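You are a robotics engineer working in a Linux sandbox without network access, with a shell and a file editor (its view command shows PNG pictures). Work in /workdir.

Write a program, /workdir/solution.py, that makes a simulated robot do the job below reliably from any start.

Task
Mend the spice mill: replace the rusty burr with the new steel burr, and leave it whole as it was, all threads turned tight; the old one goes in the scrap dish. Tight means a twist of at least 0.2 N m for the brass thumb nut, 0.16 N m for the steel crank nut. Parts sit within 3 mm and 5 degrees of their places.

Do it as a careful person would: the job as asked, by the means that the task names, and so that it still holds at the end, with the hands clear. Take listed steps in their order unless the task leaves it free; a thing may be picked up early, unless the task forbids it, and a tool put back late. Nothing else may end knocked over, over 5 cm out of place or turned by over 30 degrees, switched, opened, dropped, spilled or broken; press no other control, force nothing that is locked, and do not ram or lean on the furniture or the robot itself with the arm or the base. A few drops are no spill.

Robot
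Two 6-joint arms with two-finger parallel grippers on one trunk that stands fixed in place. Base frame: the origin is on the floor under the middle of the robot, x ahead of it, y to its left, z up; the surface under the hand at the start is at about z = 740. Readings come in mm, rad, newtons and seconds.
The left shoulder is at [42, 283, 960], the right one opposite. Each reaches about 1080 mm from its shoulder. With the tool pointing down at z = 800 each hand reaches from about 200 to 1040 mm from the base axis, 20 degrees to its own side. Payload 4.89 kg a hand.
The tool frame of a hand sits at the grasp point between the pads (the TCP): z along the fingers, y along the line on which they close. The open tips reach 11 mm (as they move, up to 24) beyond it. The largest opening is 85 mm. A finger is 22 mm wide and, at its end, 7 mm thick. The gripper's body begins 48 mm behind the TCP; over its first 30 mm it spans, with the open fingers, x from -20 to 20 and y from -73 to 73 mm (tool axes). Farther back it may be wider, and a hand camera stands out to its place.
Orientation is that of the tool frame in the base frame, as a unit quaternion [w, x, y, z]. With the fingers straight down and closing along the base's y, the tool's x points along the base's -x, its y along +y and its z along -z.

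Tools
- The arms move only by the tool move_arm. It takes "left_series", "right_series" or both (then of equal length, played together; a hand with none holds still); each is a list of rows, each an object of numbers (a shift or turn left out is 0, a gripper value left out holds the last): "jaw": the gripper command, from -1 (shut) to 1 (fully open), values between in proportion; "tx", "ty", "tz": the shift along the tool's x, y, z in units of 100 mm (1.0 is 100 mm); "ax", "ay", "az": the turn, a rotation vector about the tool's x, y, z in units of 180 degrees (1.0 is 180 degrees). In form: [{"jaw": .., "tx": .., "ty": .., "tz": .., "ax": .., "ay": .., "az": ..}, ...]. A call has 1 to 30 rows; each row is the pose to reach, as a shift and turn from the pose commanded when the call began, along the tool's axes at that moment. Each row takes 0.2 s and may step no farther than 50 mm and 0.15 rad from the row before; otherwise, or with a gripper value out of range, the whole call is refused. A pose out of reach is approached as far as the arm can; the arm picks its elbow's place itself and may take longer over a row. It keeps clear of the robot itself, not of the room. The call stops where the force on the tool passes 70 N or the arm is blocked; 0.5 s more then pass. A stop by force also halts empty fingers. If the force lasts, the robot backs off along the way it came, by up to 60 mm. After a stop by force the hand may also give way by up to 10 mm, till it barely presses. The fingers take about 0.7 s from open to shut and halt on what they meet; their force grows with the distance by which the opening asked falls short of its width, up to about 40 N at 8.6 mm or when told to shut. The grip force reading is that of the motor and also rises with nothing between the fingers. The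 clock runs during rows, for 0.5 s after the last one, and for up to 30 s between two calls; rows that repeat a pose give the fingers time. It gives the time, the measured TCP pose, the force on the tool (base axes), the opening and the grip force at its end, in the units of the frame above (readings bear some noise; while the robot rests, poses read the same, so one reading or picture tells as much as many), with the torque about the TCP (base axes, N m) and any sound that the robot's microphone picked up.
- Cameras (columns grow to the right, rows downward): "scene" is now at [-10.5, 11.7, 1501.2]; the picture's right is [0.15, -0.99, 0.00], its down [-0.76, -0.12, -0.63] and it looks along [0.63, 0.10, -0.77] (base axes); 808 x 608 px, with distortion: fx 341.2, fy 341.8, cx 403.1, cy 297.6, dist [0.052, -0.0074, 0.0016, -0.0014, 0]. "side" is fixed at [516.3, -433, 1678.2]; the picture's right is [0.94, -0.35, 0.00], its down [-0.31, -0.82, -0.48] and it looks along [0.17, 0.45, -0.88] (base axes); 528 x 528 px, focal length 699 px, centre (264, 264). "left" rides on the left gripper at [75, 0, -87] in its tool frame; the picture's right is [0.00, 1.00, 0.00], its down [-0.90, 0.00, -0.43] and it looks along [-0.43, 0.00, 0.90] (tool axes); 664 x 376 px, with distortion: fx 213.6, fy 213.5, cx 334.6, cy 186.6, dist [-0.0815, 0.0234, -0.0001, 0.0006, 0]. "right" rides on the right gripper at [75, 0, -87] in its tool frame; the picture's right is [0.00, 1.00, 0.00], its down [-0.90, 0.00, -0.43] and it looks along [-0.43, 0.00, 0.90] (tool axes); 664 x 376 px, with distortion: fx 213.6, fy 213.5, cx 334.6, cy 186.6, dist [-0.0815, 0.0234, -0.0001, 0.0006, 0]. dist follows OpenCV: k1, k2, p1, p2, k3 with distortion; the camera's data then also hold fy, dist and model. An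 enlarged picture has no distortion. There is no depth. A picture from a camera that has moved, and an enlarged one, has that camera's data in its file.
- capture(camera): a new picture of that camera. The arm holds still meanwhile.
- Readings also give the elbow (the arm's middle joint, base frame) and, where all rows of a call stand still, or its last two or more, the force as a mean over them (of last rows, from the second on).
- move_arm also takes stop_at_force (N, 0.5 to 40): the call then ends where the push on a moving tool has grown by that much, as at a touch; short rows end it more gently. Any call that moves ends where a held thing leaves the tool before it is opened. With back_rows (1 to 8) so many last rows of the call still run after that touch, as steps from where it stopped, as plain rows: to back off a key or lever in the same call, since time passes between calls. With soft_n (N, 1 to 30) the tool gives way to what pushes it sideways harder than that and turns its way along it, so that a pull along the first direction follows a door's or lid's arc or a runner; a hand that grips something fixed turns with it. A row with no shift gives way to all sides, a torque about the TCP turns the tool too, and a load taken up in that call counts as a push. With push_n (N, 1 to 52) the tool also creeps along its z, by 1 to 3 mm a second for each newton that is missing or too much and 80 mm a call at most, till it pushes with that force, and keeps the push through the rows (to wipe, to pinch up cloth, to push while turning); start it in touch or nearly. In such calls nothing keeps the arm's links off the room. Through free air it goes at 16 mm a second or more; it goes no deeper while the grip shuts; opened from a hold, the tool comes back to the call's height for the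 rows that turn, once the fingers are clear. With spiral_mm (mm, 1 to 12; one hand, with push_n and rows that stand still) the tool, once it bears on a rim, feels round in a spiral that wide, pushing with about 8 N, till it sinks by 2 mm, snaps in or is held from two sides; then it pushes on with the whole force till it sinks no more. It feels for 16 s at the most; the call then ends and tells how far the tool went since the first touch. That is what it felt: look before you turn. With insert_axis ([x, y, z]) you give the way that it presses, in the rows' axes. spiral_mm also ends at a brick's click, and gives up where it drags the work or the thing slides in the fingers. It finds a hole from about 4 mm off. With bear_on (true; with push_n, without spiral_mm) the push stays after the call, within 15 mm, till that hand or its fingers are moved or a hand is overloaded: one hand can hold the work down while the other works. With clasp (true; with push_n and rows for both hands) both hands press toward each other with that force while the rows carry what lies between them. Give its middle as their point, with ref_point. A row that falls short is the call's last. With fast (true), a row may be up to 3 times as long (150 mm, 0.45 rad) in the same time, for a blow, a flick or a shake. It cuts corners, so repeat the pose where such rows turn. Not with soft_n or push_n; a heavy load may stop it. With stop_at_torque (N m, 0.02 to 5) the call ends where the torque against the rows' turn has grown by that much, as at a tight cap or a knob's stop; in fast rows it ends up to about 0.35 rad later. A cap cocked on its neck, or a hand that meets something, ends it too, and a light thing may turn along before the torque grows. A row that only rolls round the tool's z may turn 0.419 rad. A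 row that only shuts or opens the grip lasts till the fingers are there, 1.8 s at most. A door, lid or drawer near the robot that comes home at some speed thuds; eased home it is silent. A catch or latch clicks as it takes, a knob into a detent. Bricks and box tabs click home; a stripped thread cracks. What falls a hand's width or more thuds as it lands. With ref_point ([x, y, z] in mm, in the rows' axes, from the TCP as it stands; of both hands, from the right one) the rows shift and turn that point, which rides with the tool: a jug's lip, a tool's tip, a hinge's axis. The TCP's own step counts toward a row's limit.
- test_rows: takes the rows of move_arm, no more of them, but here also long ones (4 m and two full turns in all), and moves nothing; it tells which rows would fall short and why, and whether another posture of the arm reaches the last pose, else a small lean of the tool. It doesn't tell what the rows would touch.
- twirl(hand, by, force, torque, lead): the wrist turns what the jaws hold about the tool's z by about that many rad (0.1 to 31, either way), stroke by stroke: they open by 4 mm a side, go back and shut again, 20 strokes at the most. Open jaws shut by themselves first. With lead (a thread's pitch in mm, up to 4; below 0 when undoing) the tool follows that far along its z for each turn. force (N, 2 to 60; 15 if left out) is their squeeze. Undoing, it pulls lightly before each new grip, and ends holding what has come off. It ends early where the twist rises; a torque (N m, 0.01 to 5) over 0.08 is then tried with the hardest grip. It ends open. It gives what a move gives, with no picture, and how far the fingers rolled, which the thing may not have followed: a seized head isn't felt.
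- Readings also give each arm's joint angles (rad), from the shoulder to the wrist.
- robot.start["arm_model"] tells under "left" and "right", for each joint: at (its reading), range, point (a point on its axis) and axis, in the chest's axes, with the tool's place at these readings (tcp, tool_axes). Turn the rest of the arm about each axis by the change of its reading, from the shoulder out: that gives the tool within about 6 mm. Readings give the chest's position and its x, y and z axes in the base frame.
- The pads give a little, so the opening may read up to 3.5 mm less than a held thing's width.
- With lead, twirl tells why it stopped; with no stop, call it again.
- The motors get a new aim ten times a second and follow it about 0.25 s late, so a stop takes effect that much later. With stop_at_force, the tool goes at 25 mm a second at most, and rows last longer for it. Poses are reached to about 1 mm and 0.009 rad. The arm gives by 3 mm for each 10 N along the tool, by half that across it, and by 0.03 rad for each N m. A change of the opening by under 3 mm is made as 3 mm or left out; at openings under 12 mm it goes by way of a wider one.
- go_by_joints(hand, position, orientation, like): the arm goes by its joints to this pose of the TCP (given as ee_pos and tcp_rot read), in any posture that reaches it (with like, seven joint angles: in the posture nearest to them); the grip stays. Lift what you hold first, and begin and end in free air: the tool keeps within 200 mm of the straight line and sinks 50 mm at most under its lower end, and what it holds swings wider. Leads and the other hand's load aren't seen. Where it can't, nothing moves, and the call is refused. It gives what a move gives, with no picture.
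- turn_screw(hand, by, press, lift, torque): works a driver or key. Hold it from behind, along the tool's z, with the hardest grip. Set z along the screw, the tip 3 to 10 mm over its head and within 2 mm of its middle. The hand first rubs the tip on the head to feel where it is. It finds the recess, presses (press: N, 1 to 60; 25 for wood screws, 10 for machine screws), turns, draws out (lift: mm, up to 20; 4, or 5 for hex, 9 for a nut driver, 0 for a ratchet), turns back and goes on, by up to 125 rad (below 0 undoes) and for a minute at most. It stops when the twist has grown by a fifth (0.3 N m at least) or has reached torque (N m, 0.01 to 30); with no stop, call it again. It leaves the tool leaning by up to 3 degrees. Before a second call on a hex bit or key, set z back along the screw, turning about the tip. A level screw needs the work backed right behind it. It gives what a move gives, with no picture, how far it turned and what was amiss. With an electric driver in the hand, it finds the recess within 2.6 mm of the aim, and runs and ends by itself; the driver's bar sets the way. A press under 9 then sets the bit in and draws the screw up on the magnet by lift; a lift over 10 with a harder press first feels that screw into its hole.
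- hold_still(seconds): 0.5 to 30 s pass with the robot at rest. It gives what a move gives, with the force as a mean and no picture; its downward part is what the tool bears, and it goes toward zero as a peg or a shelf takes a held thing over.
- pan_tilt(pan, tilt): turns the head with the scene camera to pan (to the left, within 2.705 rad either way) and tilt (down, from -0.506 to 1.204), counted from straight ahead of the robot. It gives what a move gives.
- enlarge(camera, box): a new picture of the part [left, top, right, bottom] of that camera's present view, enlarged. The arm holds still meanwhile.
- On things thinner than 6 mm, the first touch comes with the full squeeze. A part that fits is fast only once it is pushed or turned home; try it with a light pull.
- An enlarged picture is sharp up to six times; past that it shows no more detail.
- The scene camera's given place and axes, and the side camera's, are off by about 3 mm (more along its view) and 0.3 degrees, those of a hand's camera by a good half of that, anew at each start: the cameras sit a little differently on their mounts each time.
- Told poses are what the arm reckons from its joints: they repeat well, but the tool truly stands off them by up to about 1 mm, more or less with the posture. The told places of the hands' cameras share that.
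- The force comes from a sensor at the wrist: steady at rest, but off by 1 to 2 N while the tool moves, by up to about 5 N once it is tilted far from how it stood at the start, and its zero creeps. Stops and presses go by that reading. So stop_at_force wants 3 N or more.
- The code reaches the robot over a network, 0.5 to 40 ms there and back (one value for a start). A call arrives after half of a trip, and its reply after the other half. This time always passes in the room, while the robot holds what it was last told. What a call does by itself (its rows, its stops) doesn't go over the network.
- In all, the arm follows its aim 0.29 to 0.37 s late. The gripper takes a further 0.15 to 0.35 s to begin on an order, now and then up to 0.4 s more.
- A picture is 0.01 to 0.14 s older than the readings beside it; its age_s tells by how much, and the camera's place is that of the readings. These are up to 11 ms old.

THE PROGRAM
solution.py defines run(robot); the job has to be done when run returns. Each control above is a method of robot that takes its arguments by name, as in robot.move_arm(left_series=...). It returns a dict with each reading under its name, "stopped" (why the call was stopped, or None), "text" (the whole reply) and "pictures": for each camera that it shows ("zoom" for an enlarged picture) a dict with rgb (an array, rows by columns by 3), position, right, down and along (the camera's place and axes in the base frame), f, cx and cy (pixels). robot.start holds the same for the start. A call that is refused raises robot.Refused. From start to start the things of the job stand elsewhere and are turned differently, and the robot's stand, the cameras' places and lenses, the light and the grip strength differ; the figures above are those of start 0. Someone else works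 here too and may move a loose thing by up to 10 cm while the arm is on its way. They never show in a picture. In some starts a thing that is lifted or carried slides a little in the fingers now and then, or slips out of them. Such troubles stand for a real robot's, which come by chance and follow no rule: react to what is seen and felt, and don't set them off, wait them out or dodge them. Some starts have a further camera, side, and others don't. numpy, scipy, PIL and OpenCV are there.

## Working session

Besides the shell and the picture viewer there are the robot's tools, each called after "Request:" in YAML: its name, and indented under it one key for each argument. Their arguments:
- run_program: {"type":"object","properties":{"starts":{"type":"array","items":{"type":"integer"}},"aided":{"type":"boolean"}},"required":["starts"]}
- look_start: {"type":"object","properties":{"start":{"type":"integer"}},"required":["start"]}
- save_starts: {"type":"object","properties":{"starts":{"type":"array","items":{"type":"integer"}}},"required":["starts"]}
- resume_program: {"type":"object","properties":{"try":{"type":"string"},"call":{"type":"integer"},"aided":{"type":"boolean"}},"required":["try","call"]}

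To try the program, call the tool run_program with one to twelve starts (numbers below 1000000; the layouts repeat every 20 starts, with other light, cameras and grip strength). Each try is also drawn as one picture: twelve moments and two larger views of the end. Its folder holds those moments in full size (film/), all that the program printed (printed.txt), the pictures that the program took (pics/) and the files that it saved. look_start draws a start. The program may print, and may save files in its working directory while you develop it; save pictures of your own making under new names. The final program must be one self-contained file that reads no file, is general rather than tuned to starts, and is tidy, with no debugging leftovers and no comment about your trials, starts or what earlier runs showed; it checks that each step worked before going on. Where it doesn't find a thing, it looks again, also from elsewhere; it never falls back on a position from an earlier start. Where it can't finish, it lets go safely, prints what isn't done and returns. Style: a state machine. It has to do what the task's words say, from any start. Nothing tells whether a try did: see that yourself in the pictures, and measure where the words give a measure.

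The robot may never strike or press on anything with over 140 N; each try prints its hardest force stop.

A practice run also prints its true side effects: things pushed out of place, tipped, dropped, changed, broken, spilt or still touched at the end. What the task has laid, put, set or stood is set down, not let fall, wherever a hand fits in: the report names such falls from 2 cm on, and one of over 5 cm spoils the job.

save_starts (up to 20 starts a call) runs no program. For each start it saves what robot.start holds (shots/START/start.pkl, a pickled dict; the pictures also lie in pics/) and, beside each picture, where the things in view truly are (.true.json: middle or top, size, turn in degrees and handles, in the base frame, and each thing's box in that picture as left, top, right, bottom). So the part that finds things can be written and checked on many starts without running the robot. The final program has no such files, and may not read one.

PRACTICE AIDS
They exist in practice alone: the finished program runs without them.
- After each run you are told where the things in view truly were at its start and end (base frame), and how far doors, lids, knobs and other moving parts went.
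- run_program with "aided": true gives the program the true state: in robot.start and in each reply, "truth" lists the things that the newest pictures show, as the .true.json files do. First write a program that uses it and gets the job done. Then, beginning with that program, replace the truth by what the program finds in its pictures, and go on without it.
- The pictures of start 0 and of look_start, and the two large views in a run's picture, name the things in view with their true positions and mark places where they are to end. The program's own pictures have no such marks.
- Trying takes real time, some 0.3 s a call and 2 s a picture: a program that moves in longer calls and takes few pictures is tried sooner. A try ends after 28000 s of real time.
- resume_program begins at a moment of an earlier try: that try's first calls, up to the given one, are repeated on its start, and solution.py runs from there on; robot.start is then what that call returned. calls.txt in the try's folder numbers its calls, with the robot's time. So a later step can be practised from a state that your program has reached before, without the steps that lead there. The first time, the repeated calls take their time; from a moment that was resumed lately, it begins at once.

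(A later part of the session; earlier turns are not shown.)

```bash
cd /workdir && cat dev/parts/40_arm.py dev/parts/50_world.py
```

```text
# ---------------------------------------------------------------- the arms

class Setback(Exception):
    """A step didn't work and may be tried again."""


class Slipped(Setback):
    """The held part has left the fingers."""


class Impasse(Exception):
    """The job can't go on."""


DOWN = pose(pitch=math.pi)
WRIST_LIMIT = 2.85


def pointing_down(point, yaw):
    return pose(*point, yaw) @ DOWN


def backed(tool, distance):
    return tool @ pose(z=-distance)


def jaw_for(opening):
    return float(np.clip(opening / 42.5 - 1, -1, 1))


class Arm:
    """One arm with its gripper and camera.

    `aim` is the commanded tool pose, `at` the measured one, `holding` the width of what it carries.
    """

    def __init__(self, robot, side):
        self.robot, self.side = robot, side
        self.outboard = 1 if side == "left" else -1
        self.base = np.add(robot.start["chest position"], robot.start["arm_model"][side]["point"][0])
        self.camera = robot.start["pictures"][side]
        self.mount = np.eye(4)
        self.calibrated = False
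        self.holding = 0.0
        self.read(robot.start)
        self.aim = self.at

    def read(self, reply):
        w, x, y, z = reply[self.side + "_tcp_rot"]
        self.at = twist(reply[self.side + "_ee_pos"], Rotation.from_quat([x, y, z, w]).as_rotvec())
        self.force = np.array(reply[self.side + "_contact_force"])
        self.torque = np.array(reply[self.side + "_ft_torque"])
        self.opening = reply[self.side + "_opening"]

    # Reach

    def wrist(self, point, along):
        """For a tool at this point and direction: the wrist's axes at no roll, and its two inner joints."""
        centre = point - 242 * along
        x, y, _ = centre - self.base
        heading = math.atan2(y, x) + self.outboard * math.asin(133 / max(math.hypot(x, y), 134))
        left = np.array([-math.sin(heading), math.cos(heading), 0])
        outward = unit(np.cross(along, left))
        bend = centre - 100 * outward
        return outward, np.cross(outward, along), (bend, bend + self.outboard * 133 * left)

    def roll_of(self, tool):
        outward, sideways, _ = self.wrist(tool[:3, 3], tool[:3, 2])
        return math.atan2(-tool[:3, 0] @ sideways, -tool[:3, 0] @ outward)

    def rolled(self, point, roll, along=-UP):
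        """The tool pose at this point and direction, with the wrist rolled by this much."""
        point = np.asarray(point, float)
        outward, sideways, _ = self.wrist(point, along)
        x = -math.cos(roll) * outward - math.sin(roll) * sideways
        tool = pose(*point)
        tool[:3, :3] = np.column_stack([x, np.cross(along, x), along])
        return tool

    def reaches(self, *tools):
        return all(190 < np.linalg.norm(self.wrist(tool[:3, 3], tool[:3, 2])[2][1] - self.base) < 795
                   and np.linalg.norm((backed(tool, 242)[:3, 3] - self.base)[:2]) > 250
                   and abs(self.roll_of(tool)) < WRIST_LIMIT for tool in tools)

    def reaches_down(self, *points):
        return self.reaches(*[self.rolled(point, 0) for point in points])

    def body(self, tool, opening):
        """The solids of hand and wrist with the tool at this pose."""
        joints = self.wrist(tool[:3, 3], tool[:3, 2])[2]
        return placed(gripper(opening) + HAND_BACK, tool) + [(WRIST_JOINT, pose(*joint)) for joint in joints]

    def way(self, start, end, step, turn):
        """Poses on the straight line between two, which never roll the wrist through its stop."""
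        rolls = self.roll_of(start), self.roll_of(end)

        def between(share):
            mix = (1 - share) * start + share * end
            return self.rolled(mix[:3, 3], (1 - share) * rolls[0] + share * rolls[1], unit(mix[:3, 2]))

        probes = [between(share) for share in np.linspace(0, 1, 9)]
        angle = 8 * max(np.linalg.norm(turn_of(inverse(a) @ b)) for a, b in zip(probes, probes[1:]))
        count = math.ceil(max(np.linalg.norm(end[:3, 3] - start[:3, 3]) / step, angle / turn, 1))
        return [between(k / count) for k in range(1, count + 1)]

    # Moving

    def play(self, rows, end=None, **options):
        """Runs rows that lead to the end pose. Returns why they were stopped, or None."""
        reply = self.robot.move_arm(**{self.side + "_series": rows}, **options)
        self.read(reply)
        stop = reply["stopped"]
        self.aim = self.at if stop or "push_n" in options else self.aim if end is None else end
        if "left the tool" in (stop or "") or self.opening < self.holding - 4:
            self.holding = 0.0
            raise Slipped("it slipped out of the fingers")
        return stop

    def follow(self, tools, opening=None, **options):
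        """Goes through these poses, one for each row."""
        while tools:
            rows = []
            for tool in tools[:30]:
                change = inverse(self.aim) @ tool
                turn = turn_of(change)
                if rows and np.linalg.norm(turn) > 2.6:
                    break
                rows.append(dict(zip(("tx", "ty", "tz", "ax", "ay", "az"),
                                     map(float, [*change[:3, 3] / 100, *turn / math.pi]))))
                if opening is not None:
                    rows[-1]["jaw"] = jaw_for(opening)
            stop = self.play(rows, tools[len(rows) - 1], **options)
            if stop:
                return stop
            tools = tools[len(rows):]
        return None

    def move(self, *corners, opening=None, step=45.0, brisk=False):
        """Goes through free air by these corners, and corrects what the readings show to be missing."""
        for _ in range(2):
            tools, start = [], self.aim
            for corner in corners:
                if np.abs(corner - start).max() > 1e-3:
                    tools += self.way(start, corner, *((55.0, 0.36) if brisk else (step, 0.13))) + [corner]
                    start = corner
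            stop = self.follow(tools or [start], opening, **({"fast": True} if brisk else {}))
            lag = inverse(self.at) @ self.aim
            self.aim = self.at @ twist(limited(lag[:3, 3], 0.6), limited(turn_of(lag), 0.005))
            miss = np.linalg.norm(self.at[:3, 3] - start[:3, 3])
            if stop or miss < (8.0 if brisk else 1.5):
                break
            corners = [start]
        if stop or miss > 8:
            raise Setback(f"the {self.side} arm didn't get there: {stop or f'{miss:.0f} mm short'}")

    def feel(self, goal, force=4.0):
        """Goes slowly to the goal or to a touch. Tells whether it touched."""
        return bool(self.follow(self.way(self.aim, goal, 5.0, 0.05), stop_at_force=force))

    def grip(self, opening):
        self.holding = 0.0
        self.play([{"jaw": jaw_for(opening)}])

    def turn(self, angle, rise=0.0, opening=None, rate=0.41, **options):
        """Sets the fingers, then rolls the tool, counterclockwise as seen from behind it."""
        count = math.ceil(abs(angle) / rate)
        rows = [] if opening is None else [{"jaw": jaw_for(opening)}]
        rows += [{"az": -angle * k / count / math.pi, "tz": -rise * k / count / 100} for k in range(1, count + 1)]
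        return self.play(rows, self.aim @ pose(z=-rise, yaw=-angle), **options)

    def spiral(self, width):
        """Feels round for a hole under a light push."""
        self.play([{}] * 3, push_n=6, spiral_mm=width)

    def wiggle(self, angle):
        """Rocks the tool about its axis under a light push."""
        shares = np.sin(np.linspace(0, math.tau, 13)[1:])
        self.play([{"az": float(share * angle / math.pi)} for share in shares], push_n=4)

    # Looking

    def look(self, target=None, zoom=1.0, held=()):
        """A picture of the hand's camera, enlarged about the target. `held` is in the tool frame."""
        if target is None:
            picture = self.robot.capture(camera=self.side)["pictures"][self.side]
        else:
            x, y, z = carry(inverse(self.at), target) - LENS
            depth = max(0.902 * z - 0.431 * x, 20)
            size = np.array(self.camera["rgb"].shape[1::-1])
            middle = self.camera["f"] * np.array([y, -0.902 * x - 0.431 * z]) / depth
            half = size / zoom / 2
            middle = np.clip(middle + [self.camera["cx"], self.camera["cy"]], half, size - half)
            box = [int(value) for value in (*(middle - half), *(middle + half))]
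            picture = self.robot.enlarge(camera=self.side, box=box)["pictures"]["zoom"]
        return View(picture, self.mount, placed([*gripper(self.opening), *held], self.at))


# ---------------------------------------------------------------- what is known of the table

FLAT = pose(z=TABLE_Z)
PITCH = 1.0


@dataclass
class Hold:
    """A round stretch of a part, along its z, that the fingers can take."""
    centre: tuple
    width: float
    length: float


@dataclass(eq=False)
class Part:
    """A part of the mill. It is on the mill, in a hand, loose at `pose`, or lost."""
    name: str
    solids: list
    seat: np.ndarray            # its pose on the mill
    grip_z: float               # height of the TCP over its foot in a grasp from above
    holds: list                 # the usual one first
    ups: list                   # its own directions that may point up when it lies loose
    releases: tuple             # tilts at which it may be let go on the way to standing it up
    period: float = 0.0         # the turn after which it fits again; 0 if it is round
    turns: float = 0.0          # about how many turns of thread hold it
    torque: float = 0.0         # the twist at which it is tight
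    tint: tuple = None          # weights of red, green, blue, and a limit, that tell it from its twin
    on_mill: bool = True
    settled: bool = True        # checked on its seat, or set down by the hand
    lift: float = 0.0           # how far up its thread it stands
    pose: np.ndarray = None
    in_hand: np.ndarray = None  # its pose in the tool frame
    last_seen: np.ndarray = None

    @property
    def width(self):
        return self.holds[0].width

    @property
    def lost(self):
        return not self.on_mill and self.pose is None and self.in_hand is None

    @property
    def peg_top(self):
        """The top of the spindle or stud that it goes on, over the table."""
        return SPINDLE_TOP if abs(self.seat[1, 3]) < 1 else STUD_TOP

    @cached_property
    def radius(self):
        """Half the length of the room that it takes on the table."""
        return np.abs(points_on(placed(self.solids, resting(self.solids)))[:, :2]).max()

    def middle(self, at):
        points = points_on(placed(self.solids, at))
        return (points.min(0) + points.max(0)) / 2

    def rests(self, level, upright_only=False):
        """Its poses over the origin on a level top at this height."""
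        found = []
        for up in map(np.array, self.ups[:1] if upright_only else self.ups):
            on_end = abs(up[2]) == 1
            step = 0.15 if self.radius > 50 or (self.period and abs(up[2]) < 0.5) else 0.35
            found += yaws(raised(resting(self.solids, up), level), self.period if on_end else math.tau, step)
        return found

    def lose(self, at):
        self.on_mill, self.settled, self.pose, self.in_hand, self.last_seen = False, False, None, None, at


def nut(name, solids, seat, rim, **facts):
    return Part(name, solids, seat, 25, [rim], releases=(0, 0.35, math.pi / 2), **facts)


def burr(name, **facts):
    return Part(name, BURR, pose(z=PLATE_TOP), 66, [Hold((0, 0, 48), 19, 36)], releases=(0,), period=math.pi / 2,
                ups=[(0, 0, 1), (0.29, 0, 0.96), (0.99, 0, -0.14)], **facts)


class World:
    """Where the mill, its parts and the things around it are."""

    def __init__(self):
        self.steel_nut = nut("steel crank nut", STEEL_NUT, pose(z=180), Hold((0, 0, 9), 27.5, 10), turns=7.3,
                             torque=0.16, ups=[(0, 0, 1), (1, 0, 0), (0, 0, -1)], tint=((0, -1, 1), -0.2))
        self.brass_nuts = [nut("brass thumb nut", BRASS_NUT, pose(0, y, 105), Hold((0, 0, 8), 26, 16), turns=6.4,
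                               torque=0.2, ups=[(0, 0, 1), (1, 0, 0)], tint=((0, 1, -1), 0.2))
                           for y in (STUD_Y, -STUD_Y)]
        self.crank = Part("crank", CRANK, pose(z=168.6), 25, [Hold((0, 0, 5.5), 31, 11), Hold((78, 0, 26), 26, 11)],
                          releases=(0, 0.35, 1.2), period=math.tau,
                          ups=[(0, 0, 1), (0.28, 0, -0.96), *[(x, side * y, z) for side in (1, -1) for x, y, z in (
                              (-0.04, 1, 0), (-0.11, 0.95, 0.29), (0.25, 0.38, -0.89))]])
        self.hopper = Part("hopper", HOPPER, pose(z=PLATE_TOP), 68,
                           [Hold((0, 0, 54), 30, 18), Hold((0, 0, 6), 60, 12)], releases=(0, 0.3, 1.29),
                           period=math.pi, ups=[(0, 0, 1), (0.96, 0, 0.27), (0, 0, -1), (0.53, 0, -0.85),
                                                (0, 0.53, -0.85), (0.37, 0.37, -0.85), (0.37, -0.37, -0.85)])
        self.old_burr = burr("rusty burr", tint=((1, -1.3, 0), 0.2))
        self.new_burr = burr("steel burr", tint=((-1, 1.3, 0), -0.28), on_mill=False)
        self.parts = [self.steel_nut, *self.brass_nuts, self.crank, self.hopper, self.old_burr, self.new_burr]
        self.mill = self.dish = self.board = self.leaflet = self.table = None

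    def seat_of(self, part, lift=0.0):
        return raised(self.mill @ part.seat, lift)

    def pose_of(self, part):
        return self.seat_of(part, part.lift) if part.on_mill else part.pose

    def assembly(self, *without):
        """The mill with the parts that are on it, in its own frame."""
        return MILL + [solid for part in self.parts if part.on_mill and part not in without
                       for solid in placed(part.solids, raised(part.seat, part.lift))]

    def solids(self, *without):
        """All known solids but those of the given parts and shapes."""
        things = [(self.assembly(*without), self.mill), (DISH, self.dish), (BOARD, self.board),
                  (LEAFLET, self.leaflet), *[(part.solids, part.pose) for part in self.parts if part not in without]]
        return [solid for solids, at in things if at is not None and not any(solids is other for other in without)
                for solid in placed(solids, at)]

    def obstacles(self, *without):
        return self.solids(*without) + ([] if self.table is None else self.table.clutter)

    def on_table(self, part):
        return part.pose is not None and lowest(placed(part.solids, part.pose)) < TABLE_Z + 2.5

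    def in_dish(self, part):
        if part.pose is None:
            return False
        points = points_on(placed(part.solids, inverse(self.dish) @ part.pose))
        return (np.abs(points[:, :2]).max(0) < (68, 48)).all() and points[:, 2].min() < DISH_FLOOR + 4

    def free_places(self, part, arms):
        """Places on bare table where the part could wait, near the mill and away from the edge first."""
        table = self.table
        cells = table.cells[::3, ::3].reshape(-1, 3)
        to_edge, to_clutter = (grid[::3, ::3].ravel() for grid in (table.to_edge, table.to_clutter))
        size = min(part.radius, 60)
        room = np.minimum(to_clutter, distance_to(self.solids(part), cells + 4 * UP)) - size
        to_mill = np.linalg.norm(cells - self.mill[:3, 3], axis=1)
        cost = (to_mill + 4 * np.maximum(size + 195 - to_mill, 0)
                + 3 * np.maximum(170 - to_edge, 0) + 5 * np.maximum(65 - room, 0))
        cost[(room < 15) | (to_edge < size + 40)] = np.inf
        while np.isfinite(cost.min()):
            cell = cells[cost.argmin()]
            cost[np.linalg.norm(cells - cell, axis=1) < 25] = np.inf
            if all(arm.reaches_down(cell + 20 * UP, cell + 330 * UP) for arm in arms):
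                yield pose(*cell)


# ---------------------------------------------------------------- grasps

SLACK = 15.0
HOVER = 55.0
STEEP = math.cos(math.radians(64))


@dataclass
class Grasp:
    """A tool pose in a part's frame, what the fingers take there, and how the part is to be set down."""
    tool: np.ndarray
    hold: Hold
    rest: np.ndarray

    @property
    def width(self):
        return self.hold.width


def headroom(tool, hand):
    """How high the hand's points stay over z = 0, less a margin that grows away from the finger tips."""
    return (carry(tool, hand)[:, 2] - np.clip(0.12 * (hand[:, 2].max() - hand[:, 2]), 0, 12)).min()


def room_for(world, arm, part, grasp):
    """How much room the open hand has on its way to the grasp."""
    tool = world.pose_of(part) @ grasp.tool
    if not arm.reaches(tool, backed(tool, HOVER)) or lowest(placed(gripper(grasp.width), tool)) < TABLE_Z:
        return -math.inf
    return min(gap(arm.body(backed(tool, back), grasp.width + SLACK), world.solids(part)) for back in (0, 30))


def grasp_from_above(world, arm, part, to_mill):
    """The best grasp along the axis of an upright part, or None. It may have to suit the seat as well."""
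    at = world.pose_of(part)
    if tilt_of(at) > 0.6:
        return None
    if part is world.crank:
        turns = [side + off for side in (math.pi, 0) for off in (0, 0.3, -0.3)]
    else:
        turns = np.arange(0, math.tau, math.pi / 8)
    options = []
    for turn in turns:
        grasp = Grasp(pointing_down(part.grip_z * UP, turn), part.holds[0], resting(part.solids))
        room = room_for(world, arm, part, grasp)
        seated = [world.seat_of(part) @ pose(yaw=yaw) @ grasp.tool for yaw in seat_turns(part)]
        if room > 1.0 and (not to_mill or any(arm.reaches(tool, raised(tool, 100)) for tool in seated)):
            skew = abs(wrap(turn, min(part.period, math.pi))) if part.period else 0
            options.append((min(room, 20) - 20 * skew - 2 * abs(arm.roll_of(at @ grasp.tool)), grasp))
    return max(options, key=lambda option: option[0], default=(0, None))[1]


def seat_turns(part):
    """The turns about its axis in which a part fits its seat."""
    return np.arange(0, math.tau - 0.1, part.period or math.pi / 6)


def slanted_tools(part, at):
    """Tool poses round each hold of a part, in its frame, as deep as the table allows, each with its flaws."""
    up = at[2, :3]
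    turns = math.atan2(up[1], up[0]) + np.arange(0, math.tau, math.pi / 12)
    for hold in part.holds:
        hand, tip = points_on(gripper(hold.width) + HAND_BACK), tip_reach(hold.width)
        axis = hold.centre + np.outer(spread(hold.length, 1.0) - 0.5, hold.length * UP)
        for turn, pitch in product(turns, np.radians(np.arange(-175, 181, 5))):
            frame = pose(*hold.centre, turn, pitch) @ DOWN
            sideways, steepness = abs(up @ frame[:3, 1]), -up @ frame[:3, 2]
            if sideways > 0.3 or steepness < STEEP:
                continue
            for shift in (-9, -4.5, 0, 4.5, 9):
                tool = frame @ pose(x=shift, z=-tip)
                deepest = min((headroom(raised(at @ tool, -TABLE_Z), hand) - 1.5) / steepness, 11)
                for depth in (deepest, deepest - 4):
                    x, _, z = carry(inverse(backed(tool, -depth)), axis).T
                    contact = np.clip(np.minimum(11 - np.abs(x), tip - z) / 3, 0, 1).sum()
                    if depth > 0 and contact > 4:
                        flaws = 20 * sideways + 30 * (1 - steepness) ** 2 - min(contact, 24) - 0.3 * depth
                        yield hold, hand, backed(tool, -depth), flaws


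def grasp_aslant(world, arm, part):
    """The grasp that stands a part up best, or else just moves it as it lies; None if there is none."""
    at = world.pose_of(part)
    as_it_lies, upright = resting(part.solids, at[2, :3]), part.middle(resting(part.solids))[2]
    options, rests = [], {}
    for hold, hand, tool, flaws in slanted_tools(part, at):
        options.append((flaws + 100, Grasp(tool, hold, as_it_lies)))
        bearing = round(math.atan2(-tool[1, 2], -tool[0, 2]), 2)
        for tilt in part.releases:
            if tilt > max(tilt_of(at) - 0.7, 0):
                continue
            if (bearing, tilt) not in rests:
                rest = resting(part.solids, pose(yaw=bearing, pitch=tilt)[:3, 2])
                rests[bearing, tilt] = rest, (part.middle(rest)[2] - upright) * (part.radius > 50)
            rest, fall = rests[bearing, tilt]
            steepness = -(rest @ tool)[2, 2]
            short = max(-headroom(rest @ tool, hand), 0) if steepness > STEEP and fall < 18 else math.inf
            if short < 5:
                flaws_there = 25 * tilt + fall + short + 30 * (1 - steepness) ** 2
                options.append((flaws + flaws_there, Grasp(tool, hold, rest)))
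    for _, grasp in sorted(options, key=lambda option: option[0]):
        fingers = placed(gripper(grasp.width + 4) + gripper(grasp.width + SLACK), grasp.tool)
        if (arm.reaches(at @ grasp.tool) and gap(fingers, part.solids, 2) > 0.5
                and room_for(world, arm, part, grasp) > 1.5):
            return grasp
    return None
```

```bash
cd /workdir && cat dev/parts/55_workplace.py
```

```text
# ---------------------------------------------------------------- getting about and finding things

CEILING = TABLE_Z + 330
BOARD_TOP = 8.0


class Workplace:
    """The robot at the table."""

    def __init__(self, robot):
        self.robot = robot
        self.world = World()
        self.arms = Arm(robot, "left"), Arm(robot, "right")

    # Getting about

    def held(self):
        """The solids in the hand, in the tool frame."""
        return [solid for part in self.world.parts if part.in_hand is not None
                for solid in placed(part.solids, part.in_hand)]

    def body(self, tool, opening):
        return self.arm.body(tool, opening) + placed(self.held(), tool)

    def travel(self, goal, opening=None):
        """Takes the hand to the goal, going no higher than the things on the way demand."""
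        arm, obstacles = self.arm, self.world.obstacles()
        height = max(arm.aim[2, 3], goal[2, 3])
        while True:
            corners = [raised(tool, height - tool[2, 3]) for tool in (arm.aim, goal)]
            bodies = (self.body(tool, max(arm.opening, opening or 0))
                      for tool in [corners[0], *arm.way(*corners, 25.0, 0.25)])
            if height > CEILING or all(lowest(body) > TABLE_Z + 20 and gap(body, obstacles, 14) >= 14
                                       for body in bodies):
                break
            height += 25
        if height - goal[2, 3] > 40:
            arm.move(*corners, opening=opening, brisk=not arm.holding)
            arm.move(goal, step=30.0)
        else:
            arm.move(*corners, goal, opening=opening, brisk=not arm.holding)

    def park(self, arm):
        """Takes an empty hand up and out of the way."""
        rest = arm.rolled([430, arm.outboard * 600, CEILING + 50], 0)
        arm.move(raised(arm.aim, max(CEILING - arm.aim[2, 3], 0)), rest, brisk=True)

    def use(self, arm):
        if arm is not self.arm:
            self.park(self.arm)
            self.arm = arm
        if not arm.calibrated and arm.reaches_down(carry(self.world.mill, 300 * UP)):
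            self.calibrate()

    # Taking pictures

    def views_around(self, point, height, zoom, rolls=(-1.4, 0, 1.4)):
        """Pictures of a point from several sides, with the hand about this high over it."""
        arm, views, obstacles = self.arm, [], self.world.obstacles()
        inward = unit((arm.base - point) * [1, 1, 0])
        opening = None if arm.holding else 85
        for roll in sorted(rolls, reverse=arm.roll_of(arm.aim) > 0):
            tools = (arm.rolled(point + (height + lift) * UP + shift * inward, roll)
                     for lift in (0, 60, 120) for shift in (0, -60, 60, 120, 200))
            tool = next((tool for tool in tools if arm.reaches(tool)
                         and gap(self.body(tool, opening or arm.opening), obstacles) > 20), None)
            if tool is not None:
                self.travel(tool, opening)
                views.append(arm.look(point if zoom > 1 else None, zoom, self.held()))
        return views

    def look_at(self, part, at):
        """A picture of a part and what is around it, from where the hand is."""
        close = part.radius < 50 and apart(at, self.world.mill) > 110
        return self.arm.look(part.middle(at), 2.5 if close else 1.6, self.held())

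    def overviews(self):
        """Sets of pictures of the whole table, the scene camera's first: those at hand, then new ones."""
        robot, pictures = self.robot, self.robot.start["pictures"]
        yield [View(pictures["scene"])] + [View(pictures[arm.side], arm.mount, placed(gripper(85), arm.at))
                                           for arm in self.arms]
        for pan, side, roll in ((0.0, 250, 0.0), (0.3, 420, 1.5), (-0.3, 150, -1.5)):
            views = []
            for arm in self.arms:
                arm.move(raised(arm.aim, max(CEILING - arm.aim[2, 3], 0)),
                         arm.rolled([560, arm.outboard * side, CEILING + 70], arm.outboard * roll), opening=85)
                views.append(arm.look())
                self.park(arm)
            robot.pan_tilt(pan=pan, tilt=0.88)
            yield [View(robot.capture(camera="scene")["pictures"]["scene"]), *views]

    # The mill and the things around it

    def read_overview(self, views):
        """Finds what is still unknown of the mill, the leaflet, the table, the dish and the board."""
        world = self.world
        if world.mill is None:
            bare = world.assembly(world.crank, world.old_burr)
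            match = best_of(search(bare, yaws(FLAT, math.pi, 0.13), views, (250, 900, -450, 600), 10))
            if match.support < 0.33:
                return
            world.mill = match.pose
            self.sight_crank(views)
        if world.leaflet is None:
            match = best_of(search(LEAFLET, yaws(FLAT @ pose(yaw=-math.pi / 2), 2.0, 0.07), views,
                                   (550, 1250, -450, 650), 14, world.solids()))
            world.leaflet = match.pose if match.support > 0.33 else None
        world.table = TableMap(views[0], world.mill[:3, 3], world.solids())
        if world.dish is None:
            world.dish = self.search_flat(DISH, views, world.table.area)
        if world.board is None:
            world.board = self.search_flat(BOARD, views, world.table.area)

    def search_flat(self, solids, views, area):
        """Finds the white dish or the blue board by outline and colour. Gives its pose, or None."""
        world = self.world
        others = world.solids(solids)
        inside = np.array([(x, y, 6.0) for x in (-45, -30, 30, 45) for y in (-25, 0, 25)])
        for match in search(solids, yaws(FLAT, math.pi, 0.15), views, area, 8, others, count=14):
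            colour = colour_at(views, carry(match.pose, inside), others)
            if match.support > 0.33 and colour is not None:
                red, _, blue = colour - world.table.wood
                if (red > 0 and blue - red > 0.3) if solids is DISH else (red < -0.3 and blue - red > 0.7):
                    return match.pose
        return None

    def sight_crank(self, views):
        """Finds which way the crank points on the mill, and with it the square of the burr."""
        world, crank = self.world, self.world.crank
        rests = yaws(pose(z=TABLE_Z + crank.seat[2, 3]), math.tau, 0.08)
        match = best_of(fit(CRANK, guess, views, 6, (2, 2, 0.5, 0.01, 0.01, 1), world.solids(crank))
                        for guess in guesses(CRANK, rests, views, around(world.mill, 2), 4))
        for part in (crank, world.old_burr, world.new_burr):
            part.seat = pose(z=part.seat[2, 3], yaw=yaw_of(inverse(world.mill) @ match.pose))
        return match.support > 0.4

    def calibrate(self):
        """Works out how the hand's camera sits on its mount, from pictures all round the mill."""
        arm, world = self.arm, self.world
        for _ in range(3):
            views = []
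            for roll, side, height in ((-2.3, 0, 265), (-0.8, 35, 300), (0.8, -35, 300), (2.3, 0, 265)):
                tool = arm.rolled(carry(world.mill, height * UP), roll) @ pose(y=side)
                if arm.reaches(tool):
                    self.travel(tool, 85)
                    views.append(arm.look(carry(world.mill, 130 * UP), 1.5))
            match = fit(world.assembly(), world.mill, views, 7, mount=arm.mount)
            if match.support > 0.55:
                world.mill, arm.calibrated = match.pose, True
                return views
            arm.mount[:] = np.eye(4)
            self.search_mill()
        raise Impasse("the mill can't be seen clearly")

    def sight_mill(self, views):
        """Updates the mill's pose from pictures, or else searches for it. Tells whether it had stayed put."""
        world = self.world
        match = fit(world.assembly(), world.mill, views, 4)
        if match.support < 0.65:
            match = best_of([match, *(fit(world.assembly(), match.pose, views, reach) for reach in (4, 12))])
        if match.support < 0.45:
            self.search_mill()
            return False
        stayed = apart(match.pose, world.mill) < 6
        world.mill = match.pose
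        return stayed

    def search_mill(self):
        arm, world = self.arm, self.world
        arm.move(raised(arm.aim, max(CEILING - arm.aim[2, 3], 0)))
        for radius, rolls in ((130, (-1.2, 1.2)), (300, (-2.4, 0, 2.4))):
            views = self.views_around(world.mill[:3, 3], 370, 1, rolls)
            rests = yaws(FLAT @ rotation(world.mill), math.pi, 0.13)
            match = best_of(search(world.assembly(), rests, views, around(world.mill, radius), 8))
            if match.support > 0.36:
                world.mill = match.pose
                return
        raise Impasse("the mill can't be found")

    def sight_dish(self, view):
        """Updates the dish's pose from a picture, or else searches for it. Tells whether it had stayed put."""
        world, before = self.world, self.world.dish
        match = fit(DISH, before, [view], 10, others=world.solids(DISH))
        if match.support > 0.5:
            world.dish = match.pose
            return apart(match.pose, before) < 12
        for radius, height in ((130, 230), (300, 330)):
            views = self.views_around(before[:3, 3], height, 1, (-1.2, 1.2))
            found = self.search_flat(DISH, views, around(before, radius))
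            if found is not None:
                world.dish = found
                return False
        raise Impasse("the scrap dish can't be found")

    # Loose parts

    def is_part(self, part, match, views):
        """Whether a match is good, and of this part rather than one that looks like it."""
        if match.support < 0.45 or part.tint is None:
            return match.support >= 0.45
        world, centre = self.world, part.holds[0].centre
        twins = [carry(world.pose_of(other), other.holds[0].centre) for other in world.parts
                 if other is not part and other.tint and world.pose_of(other) is not None]
        if any(np.linalg.norm(twin - carry(match.pose, centre)) < 10 for twin in twins):
            return False
        inside = ring(0, 0.3 * part.width, 0, 1).points + centre
        colour = colour_at(views, carry(match.pose, inside))
        return colour is None or (colour - world.table.wood) @ part.tint[0] > part.tint[1]

    def sight_loose(self, part, guess):
        """Looks for a loose part where it should be. Notes its pose, or that it is lost."""
        view = self.look_at(part, guess)
        match = fit(part.solids, guess, [view], 5, ON_TABLE, self.world.solids(part))
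        if match.support > 0.42:
            part.pose = match.pose
        else:
            part.lose(guess)

    def examine(self, part, guess):
        """Looks closely at a guess from several sides. Tells whether the part is there, and notes its pose."""
        others, middle = self.world.solids(), part.middle(guess)
        level = max(lowest(placed(part.solids, guess)), TABLE_Z)
        views = self.views_around(middle, middle[2] - level + 80, 2.2 if part.radius < 50 else 1.5)
        match = best_of([fit(part.solids, guess, views, 5, LOOSE, others), *search(
            part.solids, part.rests(level), views, around(pose(*middle), 15), 2 + part.radius / 50, others, LOOSE)])
        if not self.is_part(part, match, views):
            return False
        part.pose = match.pose
        if tilt_of(match.pose) < 0.08:
            x, y, z = match.pose[:3, 3]
            part.pose = pose(x, y, z if z > TABLE_Z + 2.5 else TABLE_Z, yaw_of(match.pose))
        return True

    def seek_on_top(self, part, views, level, area):
        """Searches pictures for the part lying at this height, and examines what they show."""
        rests = part.rests(level) + part.rests(level + BOARD_TOP, upright_only=True)
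        matches = search(part.solids, rests, views, area, 4 + part.radius / 40, self.world.solids(), LOOSE, 10)
        distinct = [match for k, match in enumerate(matches)
                    if match.support > 0.3 and all(apart(match.pose, other.pose) > 12 for other in matches[:k])]
        return any(self.examine(part, match.pose) for match in distinct[:3])

    def seek_on_mill(self, part):
        """Looks for the part on its own spindle or stud, and then on the mill's top."""
        world = self.world
        for _ in range(2):
            views = self.views_around(carry(world.mill, 130 * UP), 160, 1.5, (-2, 0, 2))
            if self.sight_mill(views):
                break
        seat = world.seat_of(part)
        rests = [rest for lift in (0, 6, 12)
                 for rest in yaws(pose(z=seat[2, 3] + lift), part.period, 2 / max(part.radius / 4, 8))]
        match = best_of(fit(part.solids, guess, views, 5, LOOSE, world.solids())
                        for guess in guesses(part.solids, rests, views, around(seat, 8), 3))
        if not self.is_part(part, match, views):
            return self.seek_on_top(part, views, TABLE_Z + PLATE_TOP, around(world.mill, 100))
        off = inverse(seat) @ match.pose
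        fits = part.turns or (off[2, 3] < 3 and abs(wrap(yaw_of(off), part.period)) < 0.15)
        if fits and apart(seat, match.pose) < 3 and tilt_of(off) < 0.15:
            part.on_mill, part.lift = True, float(np.clip(off[2, 3], 0, part.turns))
        else:
            part.pose = match.pose
        return True

    def hunt(self, part):
        """Searches for a lost part, first where it was last seen and then all over the table."""
        world = self.world
        last = next(at for at in (part.last_seen, world.board, world.mill) if at is not None)
        if part.last_seen is not None and apart(last, world.mill) < 150 and self.seek_on_mill(part):
            return
        x0, x1, y0, y1 = world.table.area
        sweep = [pose(x, y) for y in np.arange(y0 + 170, y1, 300) for x in (x0 + 150, x0 + 450)]
        for place in [last, *sorted(sweep, key=lambda place: apart(place, last))]:
            point = np.array([*place[:2, 3], TABLE_Z])
            self.use(next((arm for arm in self.arms if arm.reaches_down(point + 270 * UP)), self.arm))
            if self.seek_on_top(part, self.views_around(point, 270, 1.5), TABLE_Z, around(place, 170)):
                return
        raise Impasse(f"the {part.name} can't be found")
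```

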